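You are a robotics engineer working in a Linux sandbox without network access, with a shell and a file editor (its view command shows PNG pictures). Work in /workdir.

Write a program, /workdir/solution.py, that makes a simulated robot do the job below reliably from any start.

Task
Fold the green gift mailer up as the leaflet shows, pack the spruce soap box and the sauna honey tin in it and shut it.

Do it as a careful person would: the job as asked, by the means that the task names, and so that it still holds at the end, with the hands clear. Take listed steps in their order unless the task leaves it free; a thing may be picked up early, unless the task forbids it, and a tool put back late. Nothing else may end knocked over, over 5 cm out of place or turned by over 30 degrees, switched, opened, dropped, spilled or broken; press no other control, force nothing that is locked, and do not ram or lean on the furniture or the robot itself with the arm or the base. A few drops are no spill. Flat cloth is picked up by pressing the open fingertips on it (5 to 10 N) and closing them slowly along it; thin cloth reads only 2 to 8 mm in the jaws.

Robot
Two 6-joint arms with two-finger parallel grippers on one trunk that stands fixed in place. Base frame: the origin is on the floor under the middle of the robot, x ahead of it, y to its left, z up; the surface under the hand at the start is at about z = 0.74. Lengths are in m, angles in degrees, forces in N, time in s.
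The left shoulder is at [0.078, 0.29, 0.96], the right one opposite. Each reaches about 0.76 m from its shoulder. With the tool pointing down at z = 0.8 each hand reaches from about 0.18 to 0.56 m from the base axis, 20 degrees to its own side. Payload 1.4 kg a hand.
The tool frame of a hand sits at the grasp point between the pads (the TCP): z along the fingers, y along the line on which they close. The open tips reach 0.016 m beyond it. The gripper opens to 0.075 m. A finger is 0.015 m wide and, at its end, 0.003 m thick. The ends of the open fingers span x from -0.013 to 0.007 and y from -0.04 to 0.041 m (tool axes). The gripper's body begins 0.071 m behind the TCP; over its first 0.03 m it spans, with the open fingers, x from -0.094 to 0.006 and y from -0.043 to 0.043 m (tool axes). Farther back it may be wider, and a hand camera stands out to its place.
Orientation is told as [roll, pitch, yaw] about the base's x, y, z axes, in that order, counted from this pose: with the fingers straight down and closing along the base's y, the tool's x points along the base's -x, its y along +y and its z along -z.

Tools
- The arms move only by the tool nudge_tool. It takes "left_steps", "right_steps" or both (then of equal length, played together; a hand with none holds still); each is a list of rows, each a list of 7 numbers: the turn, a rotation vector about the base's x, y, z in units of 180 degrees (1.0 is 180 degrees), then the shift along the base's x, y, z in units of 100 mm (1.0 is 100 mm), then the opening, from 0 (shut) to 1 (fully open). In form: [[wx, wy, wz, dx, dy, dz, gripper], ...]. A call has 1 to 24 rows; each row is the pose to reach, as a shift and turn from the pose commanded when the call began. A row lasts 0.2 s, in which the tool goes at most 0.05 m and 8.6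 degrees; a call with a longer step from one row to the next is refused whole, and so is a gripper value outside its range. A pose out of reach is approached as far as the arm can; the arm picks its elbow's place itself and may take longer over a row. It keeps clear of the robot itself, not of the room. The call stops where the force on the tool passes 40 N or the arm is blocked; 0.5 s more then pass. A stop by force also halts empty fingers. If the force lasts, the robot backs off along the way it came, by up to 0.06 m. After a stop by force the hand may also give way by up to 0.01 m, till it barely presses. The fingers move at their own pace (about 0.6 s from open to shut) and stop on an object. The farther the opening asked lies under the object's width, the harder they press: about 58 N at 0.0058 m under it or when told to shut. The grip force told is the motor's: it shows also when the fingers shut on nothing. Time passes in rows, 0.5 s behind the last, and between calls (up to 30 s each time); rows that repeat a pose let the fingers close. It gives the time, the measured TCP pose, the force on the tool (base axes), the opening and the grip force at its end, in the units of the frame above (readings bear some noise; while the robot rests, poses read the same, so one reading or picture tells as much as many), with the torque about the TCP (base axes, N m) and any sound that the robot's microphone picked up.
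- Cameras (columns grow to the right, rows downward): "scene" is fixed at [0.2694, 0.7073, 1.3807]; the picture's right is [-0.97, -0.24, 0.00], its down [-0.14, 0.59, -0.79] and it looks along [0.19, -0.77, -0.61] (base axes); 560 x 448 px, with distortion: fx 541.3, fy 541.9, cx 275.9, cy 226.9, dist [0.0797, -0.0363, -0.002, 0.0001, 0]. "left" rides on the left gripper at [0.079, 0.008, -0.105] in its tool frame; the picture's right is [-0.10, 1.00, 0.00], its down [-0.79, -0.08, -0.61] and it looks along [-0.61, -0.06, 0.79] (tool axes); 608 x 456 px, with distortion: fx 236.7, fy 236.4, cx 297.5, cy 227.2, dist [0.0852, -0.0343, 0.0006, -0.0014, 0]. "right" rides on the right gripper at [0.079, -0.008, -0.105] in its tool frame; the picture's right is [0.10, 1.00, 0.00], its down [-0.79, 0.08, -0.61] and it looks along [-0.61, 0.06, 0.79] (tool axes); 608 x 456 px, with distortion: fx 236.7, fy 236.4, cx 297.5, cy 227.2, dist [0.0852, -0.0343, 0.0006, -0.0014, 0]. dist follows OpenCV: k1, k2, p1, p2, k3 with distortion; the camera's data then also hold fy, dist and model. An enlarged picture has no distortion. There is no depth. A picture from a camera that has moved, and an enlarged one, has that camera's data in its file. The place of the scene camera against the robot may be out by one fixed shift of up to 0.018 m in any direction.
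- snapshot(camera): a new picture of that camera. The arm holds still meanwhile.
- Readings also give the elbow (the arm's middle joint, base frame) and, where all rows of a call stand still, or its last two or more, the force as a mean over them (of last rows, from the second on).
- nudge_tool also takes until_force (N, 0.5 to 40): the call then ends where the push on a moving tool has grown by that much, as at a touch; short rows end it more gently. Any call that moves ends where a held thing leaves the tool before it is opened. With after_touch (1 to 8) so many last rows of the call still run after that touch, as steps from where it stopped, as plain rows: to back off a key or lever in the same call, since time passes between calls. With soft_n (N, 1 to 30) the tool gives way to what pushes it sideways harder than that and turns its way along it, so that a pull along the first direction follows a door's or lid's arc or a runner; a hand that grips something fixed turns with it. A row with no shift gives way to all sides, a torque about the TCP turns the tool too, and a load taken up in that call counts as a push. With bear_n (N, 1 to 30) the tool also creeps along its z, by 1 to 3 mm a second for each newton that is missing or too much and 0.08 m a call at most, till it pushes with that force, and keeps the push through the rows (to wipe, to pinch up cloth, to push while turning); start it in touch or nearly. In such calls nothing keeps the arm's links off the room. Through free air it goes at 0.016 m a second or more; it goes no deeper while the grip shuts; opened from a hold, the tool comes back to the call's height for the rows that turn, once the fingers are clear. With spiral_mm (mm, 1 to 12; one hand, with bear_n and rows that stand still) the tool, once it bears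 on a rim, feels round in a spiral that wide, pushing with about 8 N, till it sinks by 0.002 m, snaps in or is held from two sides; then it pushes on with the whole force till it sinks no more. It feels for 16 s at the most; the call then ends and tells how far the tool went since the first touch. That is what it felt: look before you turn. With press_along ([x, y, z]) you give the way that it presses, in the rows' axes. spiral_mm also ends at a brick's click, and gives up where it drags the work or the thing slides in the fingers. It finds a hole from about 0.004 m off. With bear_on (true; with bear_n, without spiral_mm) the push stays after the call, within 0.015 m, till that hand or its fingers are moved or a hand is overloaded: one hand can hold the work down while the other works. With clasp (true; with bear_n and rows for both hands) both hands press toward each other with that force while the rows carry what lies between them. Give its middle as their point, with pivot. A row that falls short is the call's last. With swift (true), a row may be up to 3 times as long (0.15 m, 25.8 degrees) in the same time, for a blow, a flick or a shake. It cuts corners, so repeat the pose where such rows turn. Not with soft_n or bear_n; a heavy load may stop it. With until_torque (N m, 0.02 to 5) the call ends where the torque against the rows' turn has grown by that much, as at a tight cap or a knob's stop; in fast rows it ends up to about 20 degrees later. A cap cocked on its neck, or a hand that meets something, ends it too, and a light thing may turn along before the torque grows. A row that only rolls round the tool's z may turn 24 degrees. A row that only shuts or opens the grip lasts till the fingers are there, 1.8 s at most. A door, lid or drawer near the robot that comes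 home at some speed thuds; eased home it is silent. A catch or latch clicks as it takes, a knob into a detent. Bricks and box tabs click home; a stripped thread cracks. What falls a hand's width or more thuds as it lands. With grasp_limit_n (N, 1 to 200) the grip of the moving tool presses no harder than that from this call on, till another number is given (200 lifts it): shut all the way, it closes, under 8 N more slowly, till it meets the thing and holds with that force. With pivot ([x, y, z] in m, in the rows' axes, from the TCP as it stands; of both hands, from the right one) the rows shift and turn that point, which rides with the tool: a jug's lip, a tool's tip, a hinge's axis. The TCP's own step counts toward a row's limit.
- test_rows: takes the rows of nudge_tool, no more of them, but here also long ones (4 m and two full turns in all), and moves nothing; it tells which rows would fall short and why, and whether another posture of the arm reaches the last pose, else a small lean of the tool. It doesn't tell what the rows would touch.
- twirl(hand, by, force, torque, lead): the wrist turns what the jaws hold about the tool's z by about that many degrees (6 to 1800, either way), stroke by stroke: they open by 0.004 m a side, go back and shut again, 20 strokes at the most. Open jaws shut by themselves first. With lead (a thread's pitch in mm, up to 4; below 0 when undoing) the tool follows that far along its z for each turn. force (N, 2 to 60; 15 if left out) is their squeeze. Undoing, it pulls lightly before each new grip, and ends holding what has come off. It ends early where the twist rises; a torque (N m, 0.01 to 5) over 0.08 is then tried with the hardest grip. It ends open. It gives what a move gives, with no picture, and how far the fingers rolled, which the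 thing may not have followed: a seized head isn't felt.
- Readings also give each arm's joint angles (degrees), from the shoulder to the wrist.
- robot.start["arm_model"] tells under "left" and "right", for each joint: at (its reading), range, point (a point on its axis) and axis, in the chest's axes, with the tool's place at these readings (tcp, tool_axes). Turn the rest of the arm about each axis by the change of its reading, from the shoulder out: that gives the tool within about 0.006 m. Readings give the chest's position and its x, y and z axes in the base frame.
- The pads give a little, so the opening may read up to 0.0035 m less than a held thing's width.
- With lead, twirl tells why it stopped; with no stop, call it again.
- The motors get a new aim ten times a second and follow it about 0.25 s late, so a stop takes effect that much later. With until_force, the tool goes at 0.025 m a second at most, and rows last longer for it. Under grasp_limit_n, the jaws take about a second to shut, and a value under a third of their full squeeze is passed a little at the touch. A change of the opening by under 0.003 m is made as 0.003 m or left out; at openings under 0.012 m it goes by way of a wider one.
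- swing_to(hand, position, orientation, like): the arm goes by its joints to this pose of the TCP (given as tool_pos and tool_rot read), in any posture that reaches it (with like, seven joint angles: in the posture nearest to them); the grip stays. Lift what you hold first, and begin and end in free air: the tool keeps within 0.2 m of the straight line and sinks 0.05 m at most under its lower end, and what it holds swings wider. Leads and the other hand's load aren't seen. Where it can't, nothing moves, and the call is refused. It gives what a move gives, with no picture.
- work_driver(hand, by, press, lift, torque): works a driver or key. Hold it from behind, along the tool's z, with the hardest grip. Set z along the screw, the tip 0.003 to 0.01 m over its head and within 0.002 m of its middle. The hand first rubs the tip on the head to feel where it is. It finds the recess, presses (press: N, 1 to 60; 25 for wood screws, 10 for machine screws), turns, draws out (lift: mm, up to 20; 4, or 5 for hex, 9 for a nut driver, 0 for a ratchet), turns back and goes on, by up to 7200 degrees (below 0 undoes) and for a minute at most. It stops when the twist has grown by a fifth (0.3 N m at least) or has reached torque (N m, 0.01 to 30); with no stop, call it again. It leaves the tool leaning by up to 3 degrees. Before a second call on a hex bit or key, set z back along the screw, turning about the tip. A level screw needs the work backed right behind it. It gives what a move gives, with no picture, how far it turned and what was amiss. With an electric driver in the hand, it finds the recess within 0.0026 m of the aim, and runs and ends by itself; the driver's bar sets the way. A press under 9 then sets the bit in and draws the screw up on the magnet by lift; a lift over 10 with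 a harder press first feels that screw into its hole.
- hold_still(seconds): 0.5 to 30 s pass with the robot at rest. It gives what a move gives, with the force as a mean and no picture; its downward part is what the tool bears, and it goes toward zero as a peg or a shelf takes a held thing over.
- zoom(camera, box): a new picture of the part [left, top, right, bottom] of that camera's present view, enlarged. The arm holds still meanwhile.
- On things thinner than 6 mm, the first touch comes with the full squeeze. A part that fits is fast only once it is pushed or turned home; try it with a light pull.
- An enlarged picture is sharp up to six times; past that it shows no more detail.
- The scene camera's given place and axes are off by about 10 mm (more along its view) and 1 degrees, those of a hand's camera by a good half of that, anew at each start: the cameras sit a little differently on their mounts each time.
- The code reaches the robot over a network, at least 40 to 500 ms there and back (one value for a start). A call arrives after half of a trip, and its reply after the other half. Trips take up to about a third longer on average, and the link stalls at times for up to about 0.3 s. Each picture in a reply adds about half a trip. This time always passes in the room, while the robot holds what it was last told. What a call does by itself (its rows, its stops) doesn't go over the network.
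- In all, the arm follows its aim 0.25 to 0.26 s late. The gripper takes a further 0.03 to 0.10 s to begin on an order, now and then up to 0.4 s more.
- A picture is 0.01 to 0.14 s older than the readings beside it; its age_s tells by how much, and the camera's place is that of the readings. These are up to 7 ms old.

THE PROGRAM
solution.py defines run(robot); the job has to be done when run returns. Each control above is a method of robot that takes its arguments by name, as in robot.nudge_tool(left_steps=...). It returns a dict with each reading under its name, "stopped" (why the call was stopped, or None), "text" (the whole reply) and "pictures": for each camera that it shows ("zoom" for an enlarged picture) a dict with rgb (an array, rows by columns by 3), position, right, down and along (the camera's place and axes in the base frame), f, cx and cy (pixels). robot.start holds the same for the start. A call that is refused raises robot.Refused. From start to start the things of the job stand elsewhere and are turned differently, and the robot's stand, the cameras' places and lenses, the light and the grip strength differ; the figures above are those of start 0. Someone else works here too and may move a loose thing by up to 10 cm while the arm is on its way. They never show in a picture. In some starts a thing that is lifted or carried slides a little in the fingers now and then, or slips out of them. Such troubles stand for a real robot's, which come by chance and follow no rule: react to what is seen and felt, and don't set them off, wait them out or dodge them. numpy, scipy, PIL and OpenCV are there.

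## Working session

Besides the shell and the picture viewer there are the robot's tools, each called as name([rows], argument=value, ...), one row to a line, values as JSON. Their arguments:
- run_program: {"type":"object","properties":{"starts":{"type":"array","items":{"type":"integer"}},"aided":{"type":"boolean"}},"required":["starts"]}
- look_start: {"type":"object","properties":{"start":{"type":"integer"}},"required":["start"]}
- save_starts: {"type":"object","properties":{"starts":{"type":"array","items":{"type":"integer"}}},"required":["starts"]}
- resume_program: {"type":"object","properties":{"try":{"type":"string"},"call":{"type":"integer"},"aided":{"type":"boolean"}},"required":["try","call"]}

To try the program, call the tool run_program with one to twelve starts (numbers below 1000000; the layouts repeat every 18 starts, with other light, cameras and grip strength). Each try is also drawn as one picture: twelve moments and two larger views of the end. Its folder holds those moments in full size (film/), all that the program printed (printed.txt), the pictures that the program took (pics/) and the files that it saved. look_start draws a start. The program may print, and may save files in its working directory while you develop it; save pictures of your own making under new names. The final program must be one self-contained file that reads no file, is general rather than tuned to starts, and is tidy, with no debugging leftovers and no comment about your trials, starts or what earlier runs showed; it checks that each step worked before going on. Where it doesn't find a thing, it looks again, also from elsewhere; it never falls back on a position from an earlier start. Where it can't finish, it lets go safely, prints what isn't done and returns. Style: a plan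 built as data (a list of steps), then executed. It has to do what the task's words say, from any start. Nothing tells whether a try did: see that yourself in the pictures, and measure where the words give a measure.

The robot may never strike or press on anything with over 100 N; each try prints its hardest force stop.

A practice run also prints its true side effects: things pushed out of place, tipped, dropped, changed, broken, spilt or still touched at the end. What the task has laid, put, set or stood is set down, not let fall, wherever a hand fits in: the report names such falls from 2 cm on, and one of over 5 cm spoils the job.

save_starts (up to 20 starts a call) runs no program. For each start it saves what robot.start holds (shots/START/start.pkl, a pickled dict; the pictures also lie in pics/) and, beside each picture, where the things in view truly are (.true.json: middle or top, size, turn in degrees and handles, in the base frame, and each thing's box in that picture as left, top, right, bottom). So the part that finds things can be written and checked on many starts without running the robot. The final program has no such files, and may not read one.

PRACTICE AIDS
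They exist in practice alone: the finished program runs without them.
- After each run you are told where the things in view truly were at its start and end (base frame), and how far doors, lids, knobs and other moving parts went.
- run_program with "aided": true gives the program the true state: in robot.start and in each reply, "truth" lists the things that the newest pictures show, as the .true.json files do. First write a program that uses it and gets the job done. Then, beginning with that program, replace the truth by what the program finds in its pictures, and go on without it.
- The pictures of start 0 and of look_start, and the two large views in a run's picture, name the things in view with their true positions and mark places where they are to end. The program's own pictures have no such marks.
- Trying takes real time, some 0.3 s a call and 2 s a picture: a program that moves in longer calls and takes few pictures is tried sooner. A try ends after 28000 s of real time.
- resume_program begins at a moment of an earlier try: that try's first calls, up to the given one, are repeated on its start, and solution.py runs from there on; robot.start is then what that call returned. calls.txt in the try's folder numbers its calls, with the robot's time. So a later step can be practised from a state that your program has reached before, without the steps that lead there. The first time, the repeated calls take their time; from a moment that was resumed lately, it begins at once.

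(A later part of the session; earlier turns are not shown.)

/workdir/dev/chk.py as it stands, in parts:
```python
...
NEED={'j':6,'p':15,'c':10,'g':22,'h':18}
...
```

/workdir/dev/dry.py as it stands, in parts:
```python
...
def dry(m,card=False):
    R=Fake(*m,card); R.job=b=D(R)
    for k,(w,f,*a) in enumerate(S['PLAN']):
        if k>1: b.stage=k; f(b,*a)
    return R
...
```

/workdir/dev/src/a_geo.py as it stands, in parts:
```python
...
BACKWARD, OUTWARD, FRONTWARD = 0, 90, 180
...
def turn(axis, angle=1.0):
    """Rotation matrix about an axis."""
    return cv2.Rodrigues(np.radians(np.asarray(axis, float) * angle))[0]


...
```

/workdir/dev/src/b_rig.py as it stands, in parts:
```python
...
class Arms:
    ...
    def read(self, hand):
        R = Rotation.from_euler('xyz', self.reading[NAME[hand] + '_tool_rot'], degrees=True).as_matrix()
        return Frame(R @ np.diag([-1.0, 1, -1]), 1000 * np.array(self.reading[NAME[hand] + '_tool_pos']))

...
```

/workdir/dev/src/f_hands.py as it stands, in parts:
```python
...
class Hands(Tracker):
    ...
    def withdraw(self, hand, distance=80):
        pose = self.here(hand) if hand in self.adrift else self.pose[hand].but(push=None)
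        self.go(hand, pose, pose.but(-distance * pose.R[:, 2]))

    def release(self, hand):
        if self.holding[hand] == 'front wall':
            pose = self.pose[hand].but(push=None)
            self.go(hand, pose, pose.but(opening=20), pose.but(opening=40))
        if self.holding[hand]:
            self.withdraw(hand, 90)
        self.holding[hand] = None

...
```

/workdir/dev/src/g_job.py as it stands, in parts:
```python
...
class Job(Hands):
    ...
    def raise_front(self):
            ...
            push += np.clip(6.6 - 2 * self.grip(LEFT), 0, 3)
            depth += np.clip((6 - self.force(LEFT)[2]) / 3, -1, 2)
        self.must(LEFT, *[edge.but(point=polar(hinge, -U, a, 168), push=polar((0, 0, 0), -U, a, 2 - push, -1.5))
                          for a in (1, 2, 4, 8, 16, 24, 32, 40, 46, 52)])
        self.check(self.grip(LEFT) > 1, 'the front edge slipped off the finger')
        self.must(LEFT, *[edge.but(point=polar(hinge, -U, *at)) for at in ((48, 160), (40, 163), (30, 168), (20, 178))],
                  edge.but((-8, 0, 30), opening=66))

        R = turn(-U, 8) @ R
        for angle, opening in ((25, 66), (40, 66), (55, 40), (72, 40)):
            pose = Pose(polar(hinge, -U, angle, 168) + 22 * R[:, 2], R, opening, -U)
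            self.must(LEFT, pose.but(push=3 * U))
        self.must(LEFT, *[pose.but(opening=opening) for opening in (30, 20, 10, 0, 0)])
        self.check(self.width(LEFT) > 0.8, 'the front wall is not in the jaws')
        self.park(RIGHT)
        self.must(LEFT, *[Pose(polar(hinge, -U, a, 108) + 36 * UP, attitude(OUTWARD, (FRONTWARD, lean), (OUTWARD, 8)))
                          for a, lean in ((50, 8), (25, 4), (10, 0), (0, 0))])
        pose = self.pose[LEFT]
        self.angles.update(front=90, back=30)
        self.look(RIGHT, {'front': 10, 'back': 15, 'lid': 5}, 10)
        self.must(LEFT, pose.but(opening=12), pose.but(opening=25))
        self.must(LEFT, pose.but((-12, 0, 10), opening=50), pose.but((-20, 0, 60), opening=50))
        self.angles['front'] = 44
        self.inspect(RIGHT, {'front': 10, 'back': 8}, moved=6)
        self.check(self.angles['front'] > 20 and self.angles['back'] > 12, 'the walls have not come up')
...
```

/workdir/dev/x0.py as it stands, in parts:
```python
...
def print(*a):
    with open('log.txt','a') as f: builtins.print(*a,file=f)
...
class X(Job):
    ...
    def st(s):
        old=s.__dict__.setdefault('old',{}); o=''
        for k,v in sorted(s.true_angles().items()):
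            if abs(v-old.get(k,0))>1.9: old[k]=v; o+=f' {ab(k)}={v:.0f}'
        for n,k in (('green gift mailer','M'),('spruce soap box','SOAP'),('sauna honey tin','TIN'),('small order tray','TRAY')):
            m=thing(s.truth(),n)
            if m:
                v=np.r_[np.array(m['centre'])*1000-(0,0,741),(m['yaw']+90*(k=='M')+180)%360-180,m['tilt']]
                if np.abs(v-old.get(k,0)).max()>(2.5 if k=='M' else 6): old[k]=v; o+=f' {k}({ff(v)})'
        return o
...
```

```bash
cd /workdir/dev; cat src/g_job.py | tail -n +241
```

```text
    def roll_over(self, hand):
        """Bends the inner wall over the ears, and takes both walls between the jaws."""
        way = hand * V

        def at(inward, height, opening, lean=28, inward_push=0, down_push=0, u=-28, frontward=20):
            return Pose((u, hand * (88.2 - inward), height),
                        leaning(hand, FRONTWARD, (FRONTWARD, frontward), (OUTWARD, lean)), opening, -way,
                        down_push * (U / 4 - UP) - inward_push * way, corner=7)

        for _ in range(3):
            self.must(hand, at(-4.5, 54, 0, inward_push=4))
            felt = (self.tip(hand) - self.pose[hand].point) @ way
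            self.work = self.work @ Frame(t=felt * way)
            if felt > -2:
                break
        self.check(felt > -2, f'the {NAME[hand]} outer wall is not to be felt')
        self.must(hand, at(-8, 56, 0), at(-6, 66, 15), at(-3, 72, 26))
        for inward, height, *push in ((0, 72, 4, 0), (4, 71, 6, 1), (8, 68, 6, 3), (11, 63, 4, 5), (13, 58, 2, 5),
                                      (20, 53, 2, 4), (26, 46, 2, 3)):
            self.must(hand, at(inward, height, 34, 28, *push))
        for lean, depth, u, frontward in ((25, 30, -22, 23), (18, 36, -18, 26), (10, 40, -15, 28)):
            inward = 10 + depth * sin(lean)
            self.must(hand, at(inward, 63 - depth * cos(lean), (inward + 1.5) / cos(lean), lean, 0, 0, u, frontward))

    def seat_tabs(self, hand):
        """Squeezes the two walls together and strokes them down, then presses on their top."""
        def at(opening, height=30, push=0):
            return Pose((-15, hand * (89.7 - max(opening, 9.5) / 2), height),
                        leaning(hand, FRONTWARD, (FRONTWARD, 28)), opening, push=-push * UP, corner=7)

        self.must(hand, at(26, 24))
        self.must(hand, at(20, 27), at(14), at(0), at(0))
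        self.must(hand, at(0), at(0), grasp_limit_n=11)
        for height, push in ((30, 5), (29, 10), (26, 12), (22, 12), (18, 12)):
            if not self.go(hand, at(0, height, push), step=4) or self.force(hand)[2] > 27:
                break
        height = self.tip(hand)[2]
        self.must(hand, at(0, height, 4).but(opening=30), at(0, height).but(opening=30), grasp_limit_n=200)
        self.withdraw(hand, 70)
        top = Pose((-12, hand * 85, 65), leaning(hand, FRONTWARD, (FRONTWARD, 30), (OUTWARD, 8)), corner=7)
        for pose in (top.but(15 * UP), top, top.but(push=-3 * UP), top.but(push=-7 * UP)):
            self.must(hand, pose)
        self.withdraw(hand, 60)

    def roll_side(self, hand):
        side = NAME[hand]
        self.hold_front(-hand)
        self.lift_inner(hand)
        self.stand_outer(hand)
        self.clicks = 0
        self.roll_over(hand)
        self.seat_tabs(hand)
        self.check(self.clicks, f'the {side} tabs have not clicked home')
        self.angles.update({side + ' outer': 90, side + ' top': 90, side + ' inner': 90, 'back': 90})

    # ------------------------------------------------------------ packing
    def facing(self, thing, place):
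        """The heading, in the robot's axes, from which the left hand takes a thing at a place."""
        way = SHOULDER[LEFT] - place.t
        home = np.degrees(np.arctan2(way[1], way[0])) % 360
        home -= np.clip((340 - place.t[0]) / 1.5, 0, 60)
        return home if thing.round else home + (place.yaw - home + 90) % 180 - 90

    def look_for(self, thing, near=None, hand=LEFT):
        view = self.picture(hand)
        place = thing.spot([(view, self.eye(view))], near)
        return place and thing.fit(view, self.eye(view), place)

    def look_down(self, thing, place):
        """Looks for a thing from above a place."""
        camera = self.facing(thing, place)
        lean = np.clip((np.linalg.norm((place.t - SHOULDER[LEFT])[:2]) - 420) / 5, 3, 32)
        R = attitude(camera, (camera, lean))
        self.travel(LEFT, Pose(vec(*place.t[:2], TABLE + 22) - R @ (20, 0, 82), R, 74).moved(self.work.inv), 95)
        return self.look_for(thing, place.t) or self.look_for(thing)

    def locate(self, thing):
        """Where the top of a thing lies outside the box, as seen from right above it."""
        spots = [self.seen_at[thing], self.tray] + [on_table(x, y, 0) for y in (130, 300) for x in (330, 500)]
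        for spot in filter(None, spots):
            for _ in range(3):
                place = self.look_down(thing, spot)
                if not place:
                    break
                self.seen_at[thing] = place
                if np.linalg.norm((place.t - spot.t)[:2]) < 25:
                    return place
                spot = place
        raise Trouble(f'the {thing.name} is not to be seen')

    def packed(self, thing, hands):
        for hand in hands:
            self.approach(hand, Pose((-12, 40 * hand, 130), leaning(hand, OUTWARD, (OUTWARD, 8), (FRONTWARD, 5)), 74), 125)
            place = self.look_for(thing, self.work.t, hand)
            if hand == RIGHT:
                self.park(hand)
            if place and (np.abs(self.work.inv(place.t)[:2]) < (32, 56)).all():
                return True
            self.park(hand)
        return False

    def pick(self, thing, off_middle):
        for _ in range(3):
            place = self.locate(thing)
            camera = self.facing(thing, place)
            point = vec(*place.t[:2], TABLE + 9) + off_middle * heading(camera)
            pose = Pose(point, attitude(camera, (camera, 29)), 74).moved(self.work.inv)
            self.must(LEFT, pose.but(60 * UP), pose.but(28 * UP))
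            now = self.look_for(thing, place.t)
            if not now or np.linalg.norm(now.t - place.t) < 18:
                break
            self.seen_at[thing] = now
        self.must(LEFT, pose.but(9 * UP), step=10)
        self.check(self.force(LEFT)[2] < 9, f'the fingers have come down on the {thing.name}')
        self.must(LEFT, pose, step=6)
        pose = pose.but(UP * np.clip((self.force(LEFT)[2] - 2) / 2.5, 0, 6), opening=0)
        self.must(LEFT, pose.but(opening=74), pose, pose, grasp_limit_n=14)
        self.check(abs(self.width(LEFT) - thing.width) < 6, f'the {thing.name} is not in the jaws')
        return pose

    def pack(self, thing, u, v, off_middle):
        """Carries a thing to a place in the box, leaning clear of the lid and of the nearer side wall."""
        self.park(RIGHT)
        self.release(LEFT)
        taken = self.pick(thing, off_middle)
        R = attitude(FRONTWARD, (FRONTWARD, 29), (-np.sign(v) * OUTWARD, 9))
        down = Pose((u - off_middle, v, 11.5), R)

        def carry(*poses, **options):
            self.check(self.go(LEFT, *poses, carrying=True, **options) and self.width(LEFT) > thing.width - 8,
                       f'the {thing.name} has left the jaws')

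        carry(taken.but(32 * UP), down.but(point=vec(-30, 175, 45)), down.but(point=vec(-30, 125, 98)))
        self.look(LEFT)
        carry(down.but((-18, 0, 88)))
        self.look(LEFT)
        carry(down.but(60 * UP), down.but(25 * UP), down.but(8 * UP), down, step=15)
        down = down.but(opening=self.width(LEFT) + 9)
        self.must(LEFT, down, down, grasp_limit_n=200)
        self.must(LEFT, down.but(30 * UP), down.but((-30, 0, 105)))
        self.check(self.packed(thing, NAME), f'the {thing.name} is not in the box')

    # ------------------------------------------------------------ the lid
    def fold_wing(self, hand):
        """Sweeps a wing round until it lies against the lid; it springs back to square."""
        self.hold_front(-hand)
        name, mirror = NAME[hand] + ' wing', vec(1, hand, 1)

        def at(angle, behind=3):
            share = min(1, angle / 170)
            R = leaning(hand, 200 + 20 * share, (FRONTWARD, 15 + 20 * share), (OUTWARD, 52 - 10 * share))
            return Pose(mirror * (vec(54, 77.5, 104) + 38 * heading(angle + 90) + behind * heading(angle)), R)

        self.approach(hand, at(0, 25).but(70 * hand * V), 130, {'lid': 3})
        self.must(hand, at(0, 25))
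        for angles in ((0, 15, 30, 50, 70, 90, 110, 130, 145), (155, 165, 172)):
            self.must(hand, *[at(a).but(push=-2 * mirror * heading(a)) for a in angles])
        self.must(hand, at(150, 6), at(120, 6), at(90, 6), at(65, 8))
        self.withdraw(hand, 70)
        self.angles[name] = 85
        self.look(hand, {name: 4, 'lid': 2}, guesses=[{name: 0}, {name: 40}])
        self.check(self.angles[name] > 65, f'the {name} stands out')

    def hold_left_wall(self):
        if self.holding[LEFT] != 'left wall' or LEFT in self.adrift:
            R = leaning(LEFT, FRONTWARD, (FRONTWARD, 8), (OUTWARD, 32))
            self.pin(LEFT, 'left wall', (-15, 86, 62.5), R, 0, 18, {'lid': 3})
        self.release(RIGHT)

    def bend_tuck(self):
        """Takes the tuck flap lightly between the jaws and turns it about its crease."""
        self.hold_left_wall()

        def at(lid, tuck, opening=0):
            return Pose(on_tuck(lid, tuck, 24) - 8 * V, leaning(RIGHT, OUTWARD, (OUTWARD, 18), (FRONTWARD, lid + tuck)),
                        opening)

        now = self.angles['lid'], self.angles['tuck']
        self.check(self.travel(RIGHT, at(*now, 44).but((0, -155, 6)), 150), 'the tuck flap is out of reach')
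        self.must(RIGHT, at(*now, 44))
        self.must(RIGHT, *[at(*now, opening) for opening in (25, 10, 0, 0)], grasp_limit_n=12)
        self.check(self.width(RIGHT) > 0.8, 'the tuck flap is not in the jaws')
        self.must(RIGHT, *[at(lid, tuck) for lid, tuck in ((-4, 25), (-8, 50), (-12, 72), (-17, 93)) if tuck > now[1]])
        self.must(RIGHT, at(-8, 70), at(-4, 52), at(-4, 52, 20))
        self.must(RIGHT, at(-4, 52, 42), grasp_limit_n=200)
        self.withdraw(RIGHT, 60)
        self.angles.update(lid=-2, tuck=45)
        self.look(RIGHT, {'lid': 4, 'tuck': 6}, 5, [{'tuck': 0}])
        self.check(self.angles['tuck'] > 25, 'the tuck flap has sprung back')

    def shut(self):
        """One finger leads the tuck flap down behind the front wall, then the other presses the lid home."""
        self.hold_left_wall()

        def finger(point, lean, push=None):
            return Pose(point, leaning(RIGHT, OUTWARD, (OUTWARD, 25), (FRONTWARD, lean)), 42, -U, push, corner=7)

        def at(lid, tuck, behind=3, force=2.5):
            return finger(on_tuck(lid, tuck, 35, behind), np.interp(lid + tuck, (45, 170), (10, 35)),
                          force * unit(LID_HINGE - on_tuck(lid, tuck, 35)))

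        lid, tuck = self.angles['lid'], self.angles['tuck']
        self.must(RIGHT, at(lid, tuck, 46, 0), at(lid, tuck, 13, 0))
        self.must(RIGHT, at(lid + 3, tuck + 4), *[at(max(a, lid), b) for a, b in (
            (8, 62), (18, 74), (30, 86), (42, 98), (52, 108), (58, 115)) if b > tuck + 6], step=10)
        self.must(RIGHT, at(63, 113), at(68, 108), step=6)
        for u, height, force in ((-56, 71, 1), (-64, 72, 2), (-66, 58, 3), (-66, 44, 5), (-66, 40, 9)):
            self.must(RIGHT, finger((u, LID_HINGE[1], height), 35, -force * UP), step=10)
        self.withdraw(RIGHT)
        self.angles.update(lid=90, tuck=90)
        self.park(LEFT)
        self.inspect(RIGHT, {'lid': 5}, [{'lid': lid, 'tuck': tuck} for lid in range(20, 85, 10) for tuck in (55, 100)])
        self.check(self.angles['lid'] > 84, 'the lid has not stayed shut')
```

```bash
cd /workdir/dev; cat chk.py | head -70; cat > scan.py <<'E'
import sys; sys.argv=sys.argv[:1]
from dry import *
from multiprocessing import Pool
def one(m):
    R=dry(m); per={}
    for (k,_),o in R.seen.items():
        for n,v in o.items():
            if n[0] in 'jpg':
                d=v-NEED[n[0]]
                if d<per.get(k,(99,''))[0]: per[k]=(d,n)
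    return m,per
ms=[(x,y,a) for a in (-20,-14,-8,-2) for y in (-140,-175) for x in (350,370,390,410)]
with Pool(2) as P:
    for m,per in P.map(one,ms):
        print(m,' '.join(f'{k}:{n}{d:.0f}' for k,(d,n) in sorted(per.items()) if d<5))
E
time python3 scan.py
```

```text
exec(open('/workdir/dev/src/a_geo.py').read())
from scipy.spatial import cKDTree
np.set_printoptions(precision=1,suppress=True,linewidth=200)
GX=np.load('/workdir/dev/guard_x.npy').reshape(-1,7); LK=[0,1,1,1,2,2,3]
def segd(a0,a1,b0,b1):
    d1=a1-a0; d2=b1-b0; r=a0-b0
    a=(d1*d1).sum(-1)+1e-12; e=(d2*d2).sum(-1)+1e-12; f=(d2*r).sum(-1); c=(d1*r).sum(-1); b=(d1*d2).sum(-1)
    s=np.clip((b*f-c*e)/(a*e-b*b+1e-14),0,1); t=np.clip((b*s+f)/e,0,1); s=np.clip((b*t-c)/a,0,1)
    return np.linalg.norm(r+d1*s[...,None]-d2*t[...,None],axis=-1)
def caps(h,T):
    q=joints(h,T)
    if q is None: return None
    _,P,A=arm_at(h,q); n=A[1]; d3=unit(P[3]-P[2]); d4=unit(P[4]-P[3]); x0=-h*A[4]; R=T.R; z=R[:,2]
    F=np.array([(P[3],np.cross(n,d3),h*n,d3),(P[4],x0,h*n,d4),(P[4],x0,h*np.cross(z,x0),z),(T.t,R[:,0],h*R[:,1],z)])[LK]
    a=F[:,0]+np.einsum('kij,ki->kj',F[:,1:],GX[:,:3]); b=F[:,0]+np.einsum('kij,ki->kj',F[:,1:],GX[:,3:6])
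    return np.vstack([a,P[2]]),np.vstack([b,P[3]]),np.r_[GX[:,6],33]
def guard(c1,c2): return (segd(c1[0][:,None],c1[1][:,None],c2[0][None],c2[1][None])-c1[2][:,None]-c2[2][None]).min()
_c={}
def cloud(g,h=1):
    g=round(g/2)*2
    if (g,h) in _c: return _c[g,h]
    P=[]
    for z in (16,12,8,2,-4,-10,-18,-26,-35,-44,-55):
        xl=np.interp(-z,[-16,8,28,43,53],[-8,-27,-45,-64,-95]); t=np.interp(-z,[-16,8,55],[3,7,25])
        for x in np.linspace(xl,7,2+int((7-xl)/14)):
            for y in (g/2,g/2+t): P+=[(x,y,z),(x,-y,z)]
    w=max(41,g/2+25)
    for z in (-71,-92):
        for x in np.linspace(-94,6,7):
            for y in np.linspace(-41,41,6): P.append((x,y,z))
    for x in np.linspace(-94,6,7): P+=[(x,w,-70),(x,-w,-70)]
    for z in range(-105,-196,-18):
        for a in range(0,360,36): P.append((-43.7+30*cos(a),30*sin(a),z))
    for x in range(-10,80,12): P+=[(x,8*h+d,-120+e) for d in(-7,7) for e in(-7,7)]
    P+=[(88+a,8*h+b,-116+c) for a in(-14,14) for b in(-14,14) for c in(-14,14)]
    _c[g,h]=np.array(P,float); return _c[g,h]
def platform(P,c):
    f=lambda X:np.linalg.norm(np.maximum(np.stack([X[:,0]-134,X[:,2]-844],-1),0),axis=-1)
    return min(f(P).min()-28,(np.minimum(f(c[0]),f(c[1]))-c[2])[1:6].min()-25)
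POLY={k:np.array(v[3],float) for k,v in PANELS.items()}
def paneld(Q,poly):
    a=poly; d=np.roll(poly,-1,0)-a; r=Q[:,None,:2]-a; t=np.clip((r*d).sum(-1)/(d*d).sum(-1),0,1); e=np.linalg.norm(r-t[...,None]*d,axis=-1).min(1)
    y=r[...,1]; cr=((y>0)!=(y-d[:,1]>0))&(r[...,0]<y*d[:,0]/np.where(d[:,1]==0,1e-9,d[:,1])); ins=cr.sum(1)%2==1
    return np.hypot(np.where(ins,0,e),Q[:,2]-1.5)-1.5
def card(Pm,Pt,fr,touch=()):
    """min distance hand cloud (mailer frame) to panels; touched panels count only for points >30 mm behind the tip"""
    o={}; far=Pt[:,2]<-14
    for k,F in fr.items():
        Q=F.inv(Pm[far] if k in touch or abs(F.R[2,2]-1)<1e-3 else Pm); o[k]=paneld(Q,POLY[k]).min()
    o['table']=Pm[far,2].min(); k=min(o,key=o.get); return o[k],k
def tool(P,R,g=0,finger=None,x=0):
    tp=vec(x,0 if finger is None else np.sign(R[:,1]@finger)*g/2,16); return Frame(R,np.asarray(P,float)-R@tp),g
def check(M,L=None,Rr=None,ang=None,touch=()):
    """L,Rr: (Frame in mailer axes,g)"""
    o={}; cs={}; Ps={}; fr=folded(ang) if ang is not None else None
    if fr and 'root' in ang: fr={k:fr[ang['root']].inv@v for k,v in fr.items()}
    for h,t in ((1,L),(-1,Rr)):
        if t is None: continue
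        n='LR'[h<0]; T=M@t[0]; o['j'+n]=joint_room(h,T); c=caps(h,T)
        if c is None: continue
        cs[h]=c; Pt=cloud(t[1],h); Ps[h]=T(Pt); o['p'+n]=platform(Ps[h],c)
        if fr: d,k=card(t[0](Pt),Pt,fr,touch); o[f'c{n}:{k}']=d
    if len(cs)==2: o['guard']=guard(cs[1],cs[-1]); o['hh']=cKDTree(Ps[1]).query(Ps[-1])[0].min()-3
    return o
NEED={'j':6,'p':15,'c':10,'g':22,'h':18}
def slack(o): return min((v-NEED[k[0]])*(2 if k[0]=='j' else 1) for k,v in o.items())
def fmt(o): return ' '.join(f'{k}={v:.0f}' for k,v in o.items() if v<NEED[k[0]]+25)
def worst(os):
    w={}
    for o in os:
(350, -140, -20) 4:pL-20 5:pR-8 6:pR-36 11:pR-43 14:jR2 15:pR-9
(370, -140, -20) 3:jR5 4:pL-1 5:jR2 6:pR-30 11:pR-43
(390, -140, -20) 2:jL-8 3:jR2 6:pR-16 11:pR-29 12:jL-3 13:jL-3 15:jL-105
(410, -140, -20) 2:jL-105 3:jR-105 4:jL4 5:jL3 6:pR-0 7:jL-105 11:pR-9 12:jL-105 13:jL-105 14:jL3 15:jL-105 17:jL4
(350, -175, -20) 2:jL-105 3:jR2 4:pL-20 5:jR-5 6:pR-36 11:pR-43 12:jL-105 13:jL-105 14:jR4 15:pR-9
(370, -175, -20) 2:jL-105 3:jR0 4:pL-1 5:jR-2 6:pR-30 11:pR-43 12:jL-105 13:jL-105 15:jL-1
(390, -175, -20) 2:jL-105 3:jR-6 4:jL-105 5:jR1 6:pR-16 7:jL-105 11:pR-30 12:jL-105 13:jL-105 15:jL-105
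(410, -175, -20) 2:jL-105 3:jR-105 4:jL-105 5:jL-6 6:pR-0 7:jL-105 11:pR-10 12:jL-105 13:jL-105 14:jL-6 15:jL-105 17:jL-7
(350, -140, -14) 2:guard2 3:jR1 4:pL-14 5:jR-2 6:pR-30 11:pR-43
(370, -140, -14) 2:guard-1 3:jR-1 4:pL5 5:jR1 6:pR-17 11:pR-25
(390, -140, -14) 2:guard-4 3:jR-105 5:jR3 6:pR0 11:pR-5 12:jL-1 13:jL-1
(410, -140, -14) 2:jL-105 3:jR-105 12:jL-105 13:jL-105
(350, -175, -14) 2:jL-105 3:jR-3 4:pL-14 5:jR-9 6:pR-31 11:pR-43 12:jL-105 13:jL-105
(370, -175, -14) 2:jL-105 3:jR-6 4:jL-105 5:jR-6 6:pR-17 11:pR-25 12:jL-105 13:jL-105
(390, -175, -14) 2:jL-105 3:jR-105 4:jL-105 5:jR-4 6:pR0 11:pR-5 12:jL-105 13:jL-105
(410, -175, -14) 2:jL-105 3:jR-105 4:jL-105 5:jR-1 12:jL-105 13:jL-105 15:jL-3
(350, -140, -8) 2:guard-8 3:jR-5 4:pL-11 5:jR-6 6:pR-16 7:jL3 9:pL3 11:pR-21
(370, -140, -8) 2:guard-15 3:jR-105 4:jR5 5:jR-4 6:pR1 7:jL4 11:pR-1
(390, -140, -8) 2:guard-20 3:jR-105 5:jR-2 12:jL-1 13:jL-1
(410, -140, -8) 2:jL-105 3:jR-105 4:jL-4 5:jR-0 12:jL-105 13:jL-105
(350, -175, -8) 2:guard-14 3:jR-10 4:jL-105 5:jR-12 6:pR-16 7:jR0 9:pL3 11:pR-20 12:jL-105 13:jL-105 16:jR4 17:jR2
(370, -175, -8) 2:jL-105 3:jR-105 4:jL-105 5:jR-10 6:pR1 7:jR2 11:pR-0 12:jL-105 13:jL-105 17:jR4
(390, -175, -8) 2:jL-105 3:jR-105 4:jL-105 5:jR-8 6:jR4 7:jL3 12:jL-105 13:jL-105
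(410, -175, -8) 2:jL-105 3:jR-105 4:jL-105 5:jR-6 6:jR5 7:jR4 12:jL-105 13:jL-105
(350, -140, -2) 2:guard-16 3:jR-105 4:pL-12 5:jR-10 6:jR3 7:jL-3 9:pL-9 10:pL1 11:pR-4 12:pL-7 13:pL-8 17:jR4
(370, -140, -2) 2:guard-26 3:jR-105 4:jR-1 5:jR-8 6:jR4 7:jL-1
(390, -140, -2) 2:guard-35 3:jR-105 4:jL-1 5:jR-7 6:jR4 7:jL0 12:jL-1 13:jL-1
(410, -140, -2) 2:jL-105 3:jR-105 4:jL-105 5:jR-5 7:jL1 12:jL-105 13:jL-105 16:jR5
(350, -175, -2) 2:guard-31 3:jR-105 4:jL-105 5:jR-16 6:jR-7 7:jR-6 9:pL-9 10:pL1 11:pR-4 12:jL-105 13:jL-105 16:jR2 17:jR-1
(370, -175, -2) 2:jL-105 3:jR-105 4:jL-105 5:jR-14 6:jR-5 7:jR-5 12:jL-105 13:jL-105 17:jR2
(390, -175, -2) 2:jL-105 3:jR-105 4:jL-105 5:jR-12 6:jR-3 7:jR-4 12:jL-105 13:jL-105 16:jR5 17:jR5
(410, -175, -2) 2:jL-105 3:jR-105 4:jL-105 5:jR-11 6:jR-2 7:jR-3 12:jL-105 13:jL-105 14:jR3 16:jR3
real	0m26.302s
user	0m48.935s
sys	0m0.060s
```

```bash
cd /workdir/dev; cat > scan.py <<'E'
import sys,pickle; sys.argv=sys.argv[:1]
from dry import *
from multiprocessing import Pool
def one(m):
    R=dry(m); per={}
    for (k,w),o in R.seen.items():
        for n,v in o.items():
            if n[0] in 'jpg':
                d=(v-NEED[n[0]])
                if d<per.get(k,(99,''))[0]: per[k]=(d,n,w)
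    return m,per
ms=[(x,y,a) for a in (-26,-21,-16,-11,-6) for y in (-60,-85,-110,-135,-160) for x in (350,365,380,395,410,425)]
with Pool(2) as P: r=P.map(one,ms)
pickle.dump(r,open('scan.pkl','wb'))
for grp in ([2,3],[2,3,4],[4],[5,6,7,8,9,10],[5,6],[7,8,9,10],[11],[12,13],[14,15,16,17],range(11,18)):
    s=sorted(((min((per[k][0],k,per[k][1]) for k in grp),m) for m,per in r),reverse=True)
    print(list(grp),' '.join(f'{m}{d[2]}{d[0]:.0f}@{d[1]}'.replace(' ','') for d,m in s[:5]),'| y<=-135:',' '.join(f'{m}{d[2]}{d[0]:.0f}@{d[1]}'.replace(' ','') for d,m in [x for x in s if x[1][1]<=-135][:3]))
E
time python3 scan.py
```

```text
[2, 3] (365,-60,-21)jL12@3 (380,-60,-21)jL12@3 (365,-110,-26)jR12@3 (380,-110,-26)jR11@3 (365,-85,-21)jR11@3 | y<=-135: (350,-135,-26)jR9@3 (365,-135,-26)jR9@3 (350,-135,-21)jR7@3
[2, 3, 4] (380,-85,-21)pL8@4 (380,-110,-21)pL8@4 (380,-135,-21)jR5@3 (380,-60,-21)jL5@4 (395,-85,-21)jR5@3 | y<=-135: (380,-135,-21)jR5@3 (380,-135,-26)jload3@2 (380,-135,-16)jR-2@3
[4] (410,-60,-6)jL22@4 (395,-60,-6)jR22@4 (425,-60,-6)jL21@4 (395,-85,-11)jL20@4 (410,-85,-11)jL19@4 | y<=-135: (395,-135,-16)jL14@4 (380,-135,-16)pL12@4 (410,-135,-16)jL11@4
[5, 6, 7, 8, 9, 10] (425,-85,-11)jR14@5 (410,-85,-11)jR14@5 (425,-60,-6)jL13@7 (410,-60,-6)jL12@7 (395,-85,-11)jR12@5 | y<=-135: (410,-135,-16)jR8@5 (425,-135,-11)jR5@5 (410,-135,-11)jR3@5
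[5, 6] (425,-60,-6)jR14@5 (425,-85,-11)jR14@5 (410,-85,-11)jR14@5 (410,-60,-6)jR14@5 (395,-60,-6)jR13@5 | y<=-135: (410,-135,-16)jR8@5 (425,-135,-16)jL6@5 (425,-135,-11)jR5@5
[7, 8, 9, 10] (365,-60,-16)jR18@7 (380,-60,-16)jL17@7 (380,-85,-16)jL17@7 (410,-60,-11)jL17@7 (365,-85,-16)jL16@7 | y<=-135: (395,-135,-16)jL13@7 (380,-135,-16)jL13@7 (365,-135,-21)jload12@7
[11] (410,-60,-6)jR28@11 (425,-85,-11)jR27@11 (425,-110,-11)jR27@11 (425,-60,-6)jR26@11 (395,-85,-6)jR26@11 | y<=-135: (410,-135,-11)jR25@11 (425,-135,-11)jR25@11 (410,-160,-11)jR24@11
[12, 13] (380,-60,-6)jL22@13 (380,-60,-11)jL22@12 (365,-60,-16)jL21@12 (365,-60,-11)pL21@12 (365,-85,-11)jL20@12 | y<=-135: (365,-135,-6)jL11@12 (350,-135,-26)jL11@12 (365,-135,-11)jL11@13
[14, 15, 16, 17] (365,-60,-6)jR15@16 (380,-60,-11)jR15@16 (380,-85,-11)jR15@14 (380,-110,-11)jR14@16 (365,-85,-6)jR14@16 | y<=-135: (380,-135,-11)jR13@17 (395,-135,-11)jR12@16 (380,-160,-16)jR12@17
[11, 12, 13, 14, 15, 16, 17] (380,-60,-6)jR13@16 (380,-85,-6)jR13@16 (395,-85,-11)pR12@11 (395,-60,-11)pR12@11 (380,-110,-6)jR12@16 | y<=-135: (380,-135,-6)jL8@12 (365,-135,-6)pR1@11 (395,-135,-6)jL1@13
real	2m10.886s
user	4m1.996s
sys	0m0.136s
```

```bash
cd /workdir/dev; ls ../shots | head -30 | tr '\n' ' '; ls ../shots/1 ../shots/1/pics; cat > scan2.py <<'E'
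import sys,pickle,json; sys.argv=sys.argv[:1]
from dry import *
r=pickle.load(open('scan.pkl','rb'))
TR={}
for n in range(18):
    for f in sorted(glob.glob(f'../shots/{n}/**/*.true.json',recursive=True)):
        d=json.load(open(f)); d=d if isinstance(d,list) else d.get('things',d)
        for t in d:
            if t['name']=='small order tray': TR[n]=(t['centre'][0]*1000,t['centre'][1]*1000,t['yaw'],t['size'])
print({k:(round(v[0]),round(v[1]),round(v[2])) for k,v in TR.items()},TR[1][3])
for n,(x,y,a,sz) in TR.items():
    tray=S['on_table'](x,y,a+(90 if sz[0]<sz[1] else 0)); o=f'{n}:'
    for grp in ([2,3],[4],[5,6,7,8,9,10]):
        s=max(((min((per[k][0],k,per[k][1]) for k in grp),m) for m,per in r if S['gap_to'](tray,m)>12),default=None)
        o+=s and f' {s[1]}{s[0][2]}{s[0][0]:.0f}@{s[0][1]}'.replace(', ',',') or ' none'
    print(o)
E
python3 scan2.py
```

```text
0 1 10 11 12 13 14 15 16 17 2 3 4 5 6 7 8 9 ../shots/1:
pics
start.pkl

../shots/1/pics:
000_left.json
000_left.png
000_left.true.json
000_right.json
000_right.png
000_right.true.json
000_scene.json
000_scene.png
000_scene.true.jsonTraceback (most recent call last):
  File "/workdir/dev/scan2.py", line 10, in <module>
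    print({k:(round(v[0]),round(v[1]),round(v[2])) for k,v in TR.items()},TR[1][3])
                                                                          ~~^^^
KeyError: 1
```

```bash
cd /workdir/dev; python3 -c "
import json
d=json.load(open('../shots/1/pics/000_scene.true.json')); print(type(d)); print(str(d)[:1500])"
```

```text
<class 'dict'>
{'time_s': 0.0, 'things': [{'name': 'green gift mailer', 'centre': [0.377, -0.184, 0.741], 'size': [0.176, 0.108, 0.003], 'yaw': -67.0, 'tilt': 0, 'foot_top_z': [0.74, 0.743], 'box': [280, 204, 347, 274]}, {'name': 'spruce soap box', 'centre': [0.517, 0.135, 0.753], 'size': [0.08, 0.05, 0.019], 'yaw': 101.0, 'tilt': 0, 'foot_top_z': [0.744, 0.763], 'box': [163, 323, 203, 373]}, {'name': 'green gift mailer inside', 'top': [0.381, -0.182, 0.743], 'size': [0.132, 0.081], 'yaw': -67.0}, {'name': 'sauna honey tin', 'centre': [0.425, 0.123, 0.753], 'size': [0.054, 0.054, 0.018], 'yaw': 91.0, 'tilt': 0, 'foot_top_z': [0.744, 0.762], 'box': [222, 340, 254, 373]}, {'name': 'green gift mailer left front ear', 'centre': [0.259, -0.116, 0.741], 'handles': [[0.255, -0.098, 0.741]], 'moves': 'turns', 'axis': [0.92, 0.39, 0.0], 'pivot': [0.266, -0.139, 0.741], 'now': -0.0, 'shut_open': [90.0, 0.0], 'box': [348, 266, 379, 290]}, {'name': 'green gift mailer front wall', 'centre': [0.3, -0.216, 0.741], 'moves': 'turns', 'axis': [-0.39, 0.92, 0.0], 'pivot': [0.328, -0.205, 0.741], 'now': 0.0, 'shut_open': [90.0, 0.0], 'box': [331, 203, 378, 269]}, {'name': 'green gift mailer left outer wall', 'centre': [0.331, -0.074, 0.741], 'moves': 'turns', 'axis': [0.92, 0.39, 0.0], 'pivot': [0.343, -0.102, 0.741], 'now': -0.0, 'shut_open': [90.0, 0.0], 'box': [290, 270, 353, 300]}, {'name': 'green gift mailer left wall top', 'centre': [0.318, -0.043, 0.741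], 'moves': 'turns', 'axis': [0.92, 0.39, 0.0], 'pi
```

```bash
cd /workdir/dev; python3 -c "
import json,glob,pickle
for n in range(18):
    o={}
    for f in glob.glob(f'../shots/{n}/pics/*.true.json'):
        for t in json.load(open(f))['things']:
            if 'mailer' not in t['name']: o[t['name']]=t
    print(n,[(k[:12],round(t['centre'][0]*1000),round(t['centre'][1]*1000),t.get('yaw')) for k,t in o.items() if 'centre' in t and ('soap' in k or 'tray' in k or 'tin' in k)])
"; ls ../runs | tail -20 | tr '\n' ' '; cat v7.py | head -30
```

```text
0 [('spruce soap ', 388, 231, 119.0), ('sauna honey ', 304, 191, 109.0), ('small order ', 348, 212, 115.0)]
1 [('spruce soap ', 517, 135, 101.0), ('sauna honey ', 425, 123, 91.0)]
2 [('spruce soap ', 436, 164, 46.0), ('sauna honey ', 374, 233, 36.0)]
3 [('spruce soap ', 436, 218, 150.0), ('sauna honey ', 383, 141, 140.0)]
4 [('spruce soap ', 368, 132, -5.0), ('sauna honey ', 383, 224, -15.0), ('small order ', 375, 176, -9.0)]
5 [('spruce soap ', 413, 250, 34.0), ('sauna honey ', 367, 331, 24.0), ('small order ', 391, 289, 30.0)]
6 [('spruce soap ', 312, 234, 23.0), ('sauna honey ', 282, 322, 13.0), ('small order ', 297, 277, 19.0)]
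7 [('spruce soap ', 311, 267, -80.0), ('sauna honey ', 403, 278, -90.0), ('small order ', 356, 272, -84.0)]
8 [('spruce soap ', 290, 154, -40.0), ('sauna honey ', 355, 221, -50.0), ('small order ', 322, 186, -44.0)]
9 [('spruce soap ', 473, 122, -99.0), ('sauna honey ', 563, 101, -109.0)]
10 [('spruce soap ', 327, 246, -125.0), ('sauna honey ', 400, 188, -135.0), ('small order ', 362, 218, -129.0)]
11 [('spruce soap ', 311, 170, -54.0), ('sauna honey ', 390, 219, -64.0), ('small order ', 349, 193, -58.0)]
12 [('spruce soap ', 525, 338, -114.0), ('sauna honey ', 607, 294, -124.0), ('small order ', 565, 317, -118.0)]
13 [('spruce soap ', 270, 183, -91.0), ('sauna honey ', 363, 175, -101.0), ('small order ', 315, 179, -95.0)]
14 [('spruce soap ', 384, 279, -129.0), ('sauna honey ', 452, 216, -139.0)]
15 [('spruce soap ', 507, 226, 101.0), ('sauna honey ', 415, 214, 91.0)]
16 [('spruce soap ', 294, 262, -99.0), ('sauna honey ', 385, 240, -109.0), ('small order ', 338, 251, -103.0)]
17 [('spruce soap ', 390, 144, -112.0), ('sauna honey ', 474, 103, -122.0)]
053_start13 054_start13 055_start13 056_start13 057_start13 058_start13 059_start13 060_start13 061_start13 062_start13 063_start13 064_start13 065_start13 066_start13 067_start1 067_start12 067_start15 067_start17 067_start4 067_start9 __name__='x'; exec(open('/workdir/dev/v6.py').read())
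from PIL import Image
def revive(o):
    if isinstance(o,dict):
        d={k:revive(v) for k,v in o.items() if k!='__c'}
        if '__c' not in o: return d
        x=object.__new__(globals()[o['__c']]); x.__dict__=d; return x
    return type(o)(map(revive,o)) if isinstance(o,(list,tuple)) else o
def survey(n):
    vs,tr,sc=revive(pickle.load(open(f'/workdir/runs/067_start{n}/survey.pkl','rb')))
    return [(View(dict(rgb=v['rgb'],f=v['focal'][0],fy=v['focal'][1],cx=v['centre'][0],cy=v['centre'][1],dist=v['dist'],right=U,down=V,along=UP,position=(0,0,0))),e,w) for v,e,w,s in vs]
```

```bash
cd /workdir/dev; cat > lay.py <<'E'
import json,glob,numpy as np
TR={};MA={}
for n in range(18):
    o={}
    for f in glob.glob(f'/workdir/shots/{n}/pics/*.true.json'):
        for t in json.load(open(f))['things']: o[t['name']]=t
    s,t,m=o['spruce soap box'],o['sauna honey tin'],o['green gift mailer']
    c=1000*(0.52*np.array(s['centre'])+0.48*np.array(t['centre'])); TR[n]=(c[0],c[1],s['yaw']-4+90); MA[n]=(m['centre'][0]*1000,m['centre'][1]*1000,m['yaw']+90)
E
cat > scan2.py <<'E'
import sys,pickle,json; sys.argv=sys.argv[:1]
from dry import *
from lay import TR
r=pickle.load(open('scan.pkl','rb'))
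for n,(x,y,a) in TR.items():
    tray=S['on_table'](x,y,a); o=f'{n}:'
    for grp in ([2,3],[4],[2,3,4],[5,6,7,8,9,10]):
        s=max(((min((per[k][0],k,per[k][1]) for k in grp),m) for m,per in r if S['gap_to'](tray,m)>10),default=None)
        o+=s and f' {s[1]}{s[0][2]}{s[0][0]:.0f}@{s[0][1]}'.replace(', ',',') or ' none'
    print(o)
E
python3 scan2.py
```

```text
0: (365,-110,-26)jR12@3 (410,-110,-11)jR17@4 (380,-85,-21)pL8@4 (425,-85,-11)jR14@5
1: none none none none
2: (350,-160,-16)jR0@3 (365,-160,-11)jR3@4 (350,-160,-11)pL-11@4 (380,-160,-6)jR-8@5
3: (380,-135,-26)jload3@2 (395,-160,-21)jL5@4 (380,-135,-26)jload3@2 (425,-135,-21)jL-105@7
4: (410,-110,-26)jload2@2 (410,-135,-21)jL3@4 (410,-110,-26)jL-5@4 (425,-110,-21)jL-105@7
5: (365,-110,-26)jR12@3 (410,-85,-11)jL19@4 (380,-85,-21)pL8@4 (425,-85,-11)jR14@5
6: (365,-60,-21)jL12@3 (425,-60,-6)jL21@4 (380,-85,-21)pL8@4 (425,-85,-11)jR14@5
7: (365,-60,-21)jL12@3 (410,-60,-6)jL22@4 (380,-85,-21)pL8@4 (425,-85,-11)jR14@5
8: (365,-110,-26)jR12@3 (410,-85,-11)jL19@4 (380,-85,-21)pL8@4 (425,-85,-11)jR14@5
9: (350,-160,-11)guard-7@2 (365,-160,-6)jL-2@4 (350,-160,-11)pL-11@4 (365,-160,-6)jR-9@5
10: (380,-110,-26)jR11@3 (410,-135,-16)jL11@4 (380,-135,-21)jR5@3 (410,-135,-16)jR8@5
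11: (365,-110,-26)jR12@3 (410,-110,-11)jR17@4 (380,-110,-21)pL8@4 (410,-110,-16)pR10@6
12: (365,-60,-21)jL12@3 (410,-60,-6)jL22@4 (380,-85,-21)pL8@4 (425,-85,-11)jR14@5
13: (380,-110,-26)jR11@3 (410,-135,-16)jL11@4 (380,-110,-26)pL5@4 (410,-135,-16)jR8@5
14: (350,-110,-26)pL10@2 (380,-110,-11)jR15@4 (380,-135,-21)jR5@3 (410,-135,-16)jR8@5
15: (365,-110,-26)jR12@3 (395,-110,-16)jL15@4 (380,-110,-21)pL8@4 (410,-110,-16)pR10@6
16: (365,-110,-26)jR12@3 (410,-110,-11)jR17@4 (380,-110,-21)pL8@4 (410,-110,-16)pR10@6
17: none none none none
```

```bash
cd /workdir/dev; echo A; python3 dry.py 365 -170 -22 4 | grep -E '^[234] '; echo B; python3 dry.py 400 -178 -16 4 | grep -E '^[5-9] '; echo C; python3 dry.py 380 -200 -12 4 | grep -E '^(7|8|9|10) '
```

```text
A
2 raise_front:943 jL=-99 jload=-99
2 raise_front:944 jL=-99
3 fold_back:985 jR=9
4 fold_front:997 pL=8
B
5 withdraw:796<release:803<park:771 jR=5
5 park:772<hold_front:831<fold_ear:1010 jR=5
6 approach:786<fold_ear:1027 pR=17
C
7 release:801<park:771<hold_front:831 jR=8
7 withdraw:796<release:803<park:771 jR=8
7 park:772<hold_front:831<fold_ear:1010 jR=8
7 approach:786<hold_front:834<fold_ear:1010 jR=7
```

```bash
cd /workdir/dev; python3 - <<'E'
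import re
p='src/g_job.py'; s=open(p).read()
s=s.replace("R = turn(-U, 8) @ R","R = turn(-U, 18) @ R").replace("(FRONTWARD, lean), (OUTWARD, 8)))\n                          for a, lean in ((50","(FRONTWARD, lean), (OUTWARD, 18)))\n                          for a, lean in ((50")
open(p,'w').write(s)
p='src/f_hands.py'; s=open(p).read()
s=s.replace("self.withdraw(hand, 90)","self.withdraw(hand, 40 if 'flap' in self.holding[hand] else 90)")
open(p,'w').write(s)
E
grep -n "OUTWARD, 18" src/g_job.py | cut -c1-80
sed -i 's/^ms=.*/ms=[(x,y,a) for a in (-28,-22,-16,-10) for y in (-90,-130,-160,-180,-200) for x in (350,365,380,395,410,425)]/' scan.py
cat > scan3.py <<'E'
import pickle,sys
r=dict(pickle.load(open('scan.pkl','rb'))); X,Y,A=[sorted({m[i] for m in r}) for i in range(3)]
for grp in eval(sys.argv[1]):
    print(grp,'x=',X,'yaw=',A)
    for y in Y[::-1]:
        print(f'{y:5}',' | '.join(' '.join((lambda d:f'{max(-9,d[0]):3.0f}{d[1][0] if d[1][0]!="j" else d[1][1]}' if d[0]>-9 else '  -'+(d[1][0] if d[1][0]!="j" else d[1][1]))(min(r[x,y,a][k] for k in grp)) for x in X) for a in A))
E
python3 scan.py >/dev/null; python3 scan3.py '[[2],[3],[4],[5,6],[7,8,9],[10],[11],[12,13,14,15,16,17]]'
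```

```text
94:        self.must(LEFT, *[Pose(polar(hinge, -U, a, 108) + 36 * UP, attitude(O
416:            return Pose(on_tuck(lid, tuck, 24) - 8 * V, leaning(RIGHT, OUTWA
[2] x= [350, 365, 380, 395, 410, 425] yaw= [-28, -22, -16, -10]
  -90  12p  22L  22L  22L  20L  13l |   8p  22L  22L  22L  22L  19l |   6p  20g  19g  19g  20g  20L |   6p   4g   3g   2g   2g   3g
 -130  12p  22L  18l  10l  -2L   -L |   8p  20L  19L  16l   7l  -8L |   6p   7g   5g   5g   5g   3L |  -3g  -7g   -g   -g   -g   -g
 -160  12p   9l  -2L   -L   -L   -L |   8p  11g   7L  -8L   -L   -L |   1g  -2g  -4g  -6g   -L   -L |  -8g   -g   -g   -g   -L   -L
 -180   3L   -L   -L   -L   -L   -L |   7g   0L   -L   -L   -L   -L |  -3g  -7g   -L   -L   -L   -L |   -g   -g   -L   -L   -L   -L
 -200   -L   -L   -L   -L   -L   -L |   -L   -L   -L   -L   -L   -L |   -L   -L   -L   -L   -L   -L |   -L   -L   -L   -L   -L   -L
[3] x= [350, 365, 380, 395, 410, 425] yaw= [-28, -22, -16, -10]
  -90  10L   9L   8L   7L   2L  -5L |  12R  11R  11R   9R   -R   -R |   8R   7R   0R   -R   -R   -R |   3R   -R   -R   -R   -R   -R
 -130  11R  11R  11R   7L   0L   -L |   8R   7R   7R   6R   -R   -R |   4R   3R  -1R   -R   -R   -R |  -1R   -R   -R   -R   -R   -R
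 -160   8R   8R   8R   5L  -6L   -L |   5R   4R   3R   1R   -R   -R |   0R  -1R  -7R   -R   -R   -R |  -5R   -R   -R   -R   -R   -R
 -180   6R   6R   5R   3L   -L   -L |   2R   2R   1R  -5R   -R   -R |  -2R  -4R   -R   -R   -R   -R |  -9R   -R   -R   -R   -R   -R
 -200   4R   4R   3R  -9L   -L   -L |  -0R  -1R  -2R   -R   -R   -R |  -5R  -7R   -R   -R   -R   -R |   -R   -R   -R   -R   -R   -R
[4] x= [350, 365, 380, 395, 410, 425] yaw= [-28, -22, -16, -10]
  -90   -p   -p   4p   0L  -7L   -L |   -p  -7p   7p   9L   5L   0L |   -p  -2p  12p  16L  13L  10L |   -p   4p  18p  20R  20L  17L
 -130   -p   -p   1L  -7L   -L   -L |   -p  -7p   7p   6L   1L  -8L |   -p  -2p  12p  15L  11L   7L |   -p   4p  10R  11R  10L   1L
 -160   -p   -p  -6L   -L   -L   -L |   -p  -7p   7p   3L  -8L   -L |   -p  -2p   6L  -3L   -L   -L |   -p   2R  -5L   -L   -L   -L
 -180   -p   -p   -L   -L   -L   -L |   -p  -7p   -L   -L   -L   -L |   -p   -L   -L   -L   -L   -L |   -L   -L   -L   -L   -L   -L
 -200   -p   -L   -L   -L   -L   -L |   -L   -L   -L   -L   -L   -L |   -L   -L   -L   -L   -L   -L |   -L   -L   -L   -L   -L   -L
[5, 6] x= [350, 365, 380, 395, 410, 425] yaw= [-28, -22, -16, -10]
  -90   -p   -p   -p   -p   -p   -L |   -p   -p   -p   -p  -5p  -0L |   -p   -p   -p  -1p   8R   9L |   -p   -p   4p  13R  15R  16R
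 -130   -p   -p   -p   -p   -L   -L |   -p   -p   -p   -p  -5p  -8L |   -p   -p   -p  -1p  10p   7L |   -p   -p   4p   8R   9R  10R
 -160   -p   -p   -p   -L   -L   -L |   -p   -p   -p   -p  -8L   -L |   -p   -p   -p  -1p   8L   3L |   -p   -p   1R   2R   4R   5R
 -180   -p   -p   -L   -L   -L   -L |   -p   -p   -p   -p   -L   -L |   -p   -p   -p  -1p   5L  -5L |   -p   -p  -3R  -2R  -0R   1R
 -200   -p   -L   -L   -L   -L   -L |   -p   -p   -p   -L   -L   -L |   -p   -p   -p  -2p  -1L   -L |   -p   -p  -7R  -5R  -4R  -2R
[7, 8, 9] x= [350, 365, 380, 395, 410, 425] yaw= [-28, -22, -16, -10]
  -90   1p   -L   -L   -L   -L   -L |  10R  12L   8L  -1L   -L   -L |  13R  16L  17L  15L  11L   5L |   7p  10L  11L  12L  13L  13L
 -130  -1L   -L   -L   -L   -L   -L |   8l  11L   7L   -L   -L   -L |  11L  12L  13L  14L  10L  -7L |   6L   7L   7L   8L   9L  10L
 -160   -L   -L   -L   -L   -L   -L |   8l   9L  -7L   -L   -L   -L |   9L  10L  11L  11L   2L   -L |   3L   4L   5L   6L   7L   8L
 -180   -L   -L   -L   -L   -L   -L |   8l   4L   -L   -L   -L   -L |   7L   8L   9L   9L   -L   -L |   1R   2R   4R   5R   5R   6R
 -200   -L   -L   -L   -L   -L   -L |   9l   -L   -L   -L   -L   -L |   3R   5R   6R   0L   -L   -L |  -4R  -3R  -1R  -0R   1R   2R
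[10] x= [350, 365, 380, 395, 410, 425] yaw= [-28, -22, -16, -10]
  -90  11R  14R  12L  -1L   -L   -L |  12R  15R  19R  22R  21L  13L |  14R  18R  21R  25R  28R  30L |  13p  20R  24R  28R  31R  33L
 -130   7R  10R  14R  -2L   -L   -L |   9R  12R  16R  20R  22L  14L |  12R  15R  19R  23R  26R  30R |  13p  19R  23R  27R  30R  34L
 -160   5R   9R  12R  -6L   -L   -L |   8R  12R  15R  19R  20L   9L |  12R  15R  19R  23R  26R  30R |  13p  20R  24R  27R  31R  35L
 -180   5R   8R   9L   -L   -L   -L |   9R  12R  15R  19R  17L   3L |  13R  16R  20R  23R  27R  31R |  13p  21R  25R  28R  32R  35L
 -200   6R   9R   1L   -L   -L   -L |   9R  13R  16R  20R  12L  -5L |  14R  17R  21R  24R  28R  25L |  13p  23R  26R  30R  31L  26L
[11] x= [350, 365, 380, 395, 410, 425] yaw= [-28, -22, -16, -10]
  -90   -p   -p   -p   -p   -p   -p |   -p   -p   -p   -p   -p  -5p |   -p   -p   -p  -9p   6p  20R |   -p   -p   1p  16p  25R  27R
 -130   -p   -p   -p   -p   -p   -p |   -p   -p   -p   -p   -p  -3p |   -p   -p   -p  -8p   7p  22p |   -p   -p   1p  17p  25R  25R
 -160   -p   -p   -p   -p   -p   -p |   -p   -p   -p   -p   -p  -3p |   -p   -p   -p  -8p   7p  22p |   -p   -p   2p  17p  23R  22R
 -180   -p   -p   -p   -p   -p   -p |   -p   -p   -p   -p   -p  -5p |   -p   -p   -p  -8p   7p  22p |   -p   -p   2p  17p  19R  19R
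 -200   -p   -p   -p   -p   -p   -p |   -p   -p   -p   -p   -p  -5p |   -p   -p   -p  -8p   7p  22p |   -p   -p   2p  12R  13R  14R
[12, 13, 14, 15, 16, 17] x= [350, 365, 380, 395, 410, 425] yaw= [-28, -22, -16, -10]
  -90   -L   -L   -L   -L   -L   -L |   -p  -3p  -6L   -L   -L   -L |   0p   7R  11R   9L   3L   -L |   6p  12R  15R  13R  11R   7R
 -130   -L   -L   -L   -L   -L   -L |   -p  -2p   -L   -L   -L   -L |   1p   8R   9L   4L   -L   -L |   6p  11R   9L   5L   -L   -L
 -160   -L   -L   -L   -L   -L   -L |   -p  -6L   -L   -L   -L   -L |   1p  -4L   -L   -L   -L   -L |   5R  -3L   -L   -L   -L   -L
 -180   -L   -L   -L   -L   -L   -L |   -L   -L   -L   -L   -L   -L |   -L   -L   -L   -L   -L   -L |   -L   -L   -L   -L   -L   -L
 -200   -L   -L   -L   -L   -L   -L |   -L   -L   -L   -L   -L   -L |   -L   -L   -L   -L   -L   -L |   -L   -L   -L   -L   -L   -L
```

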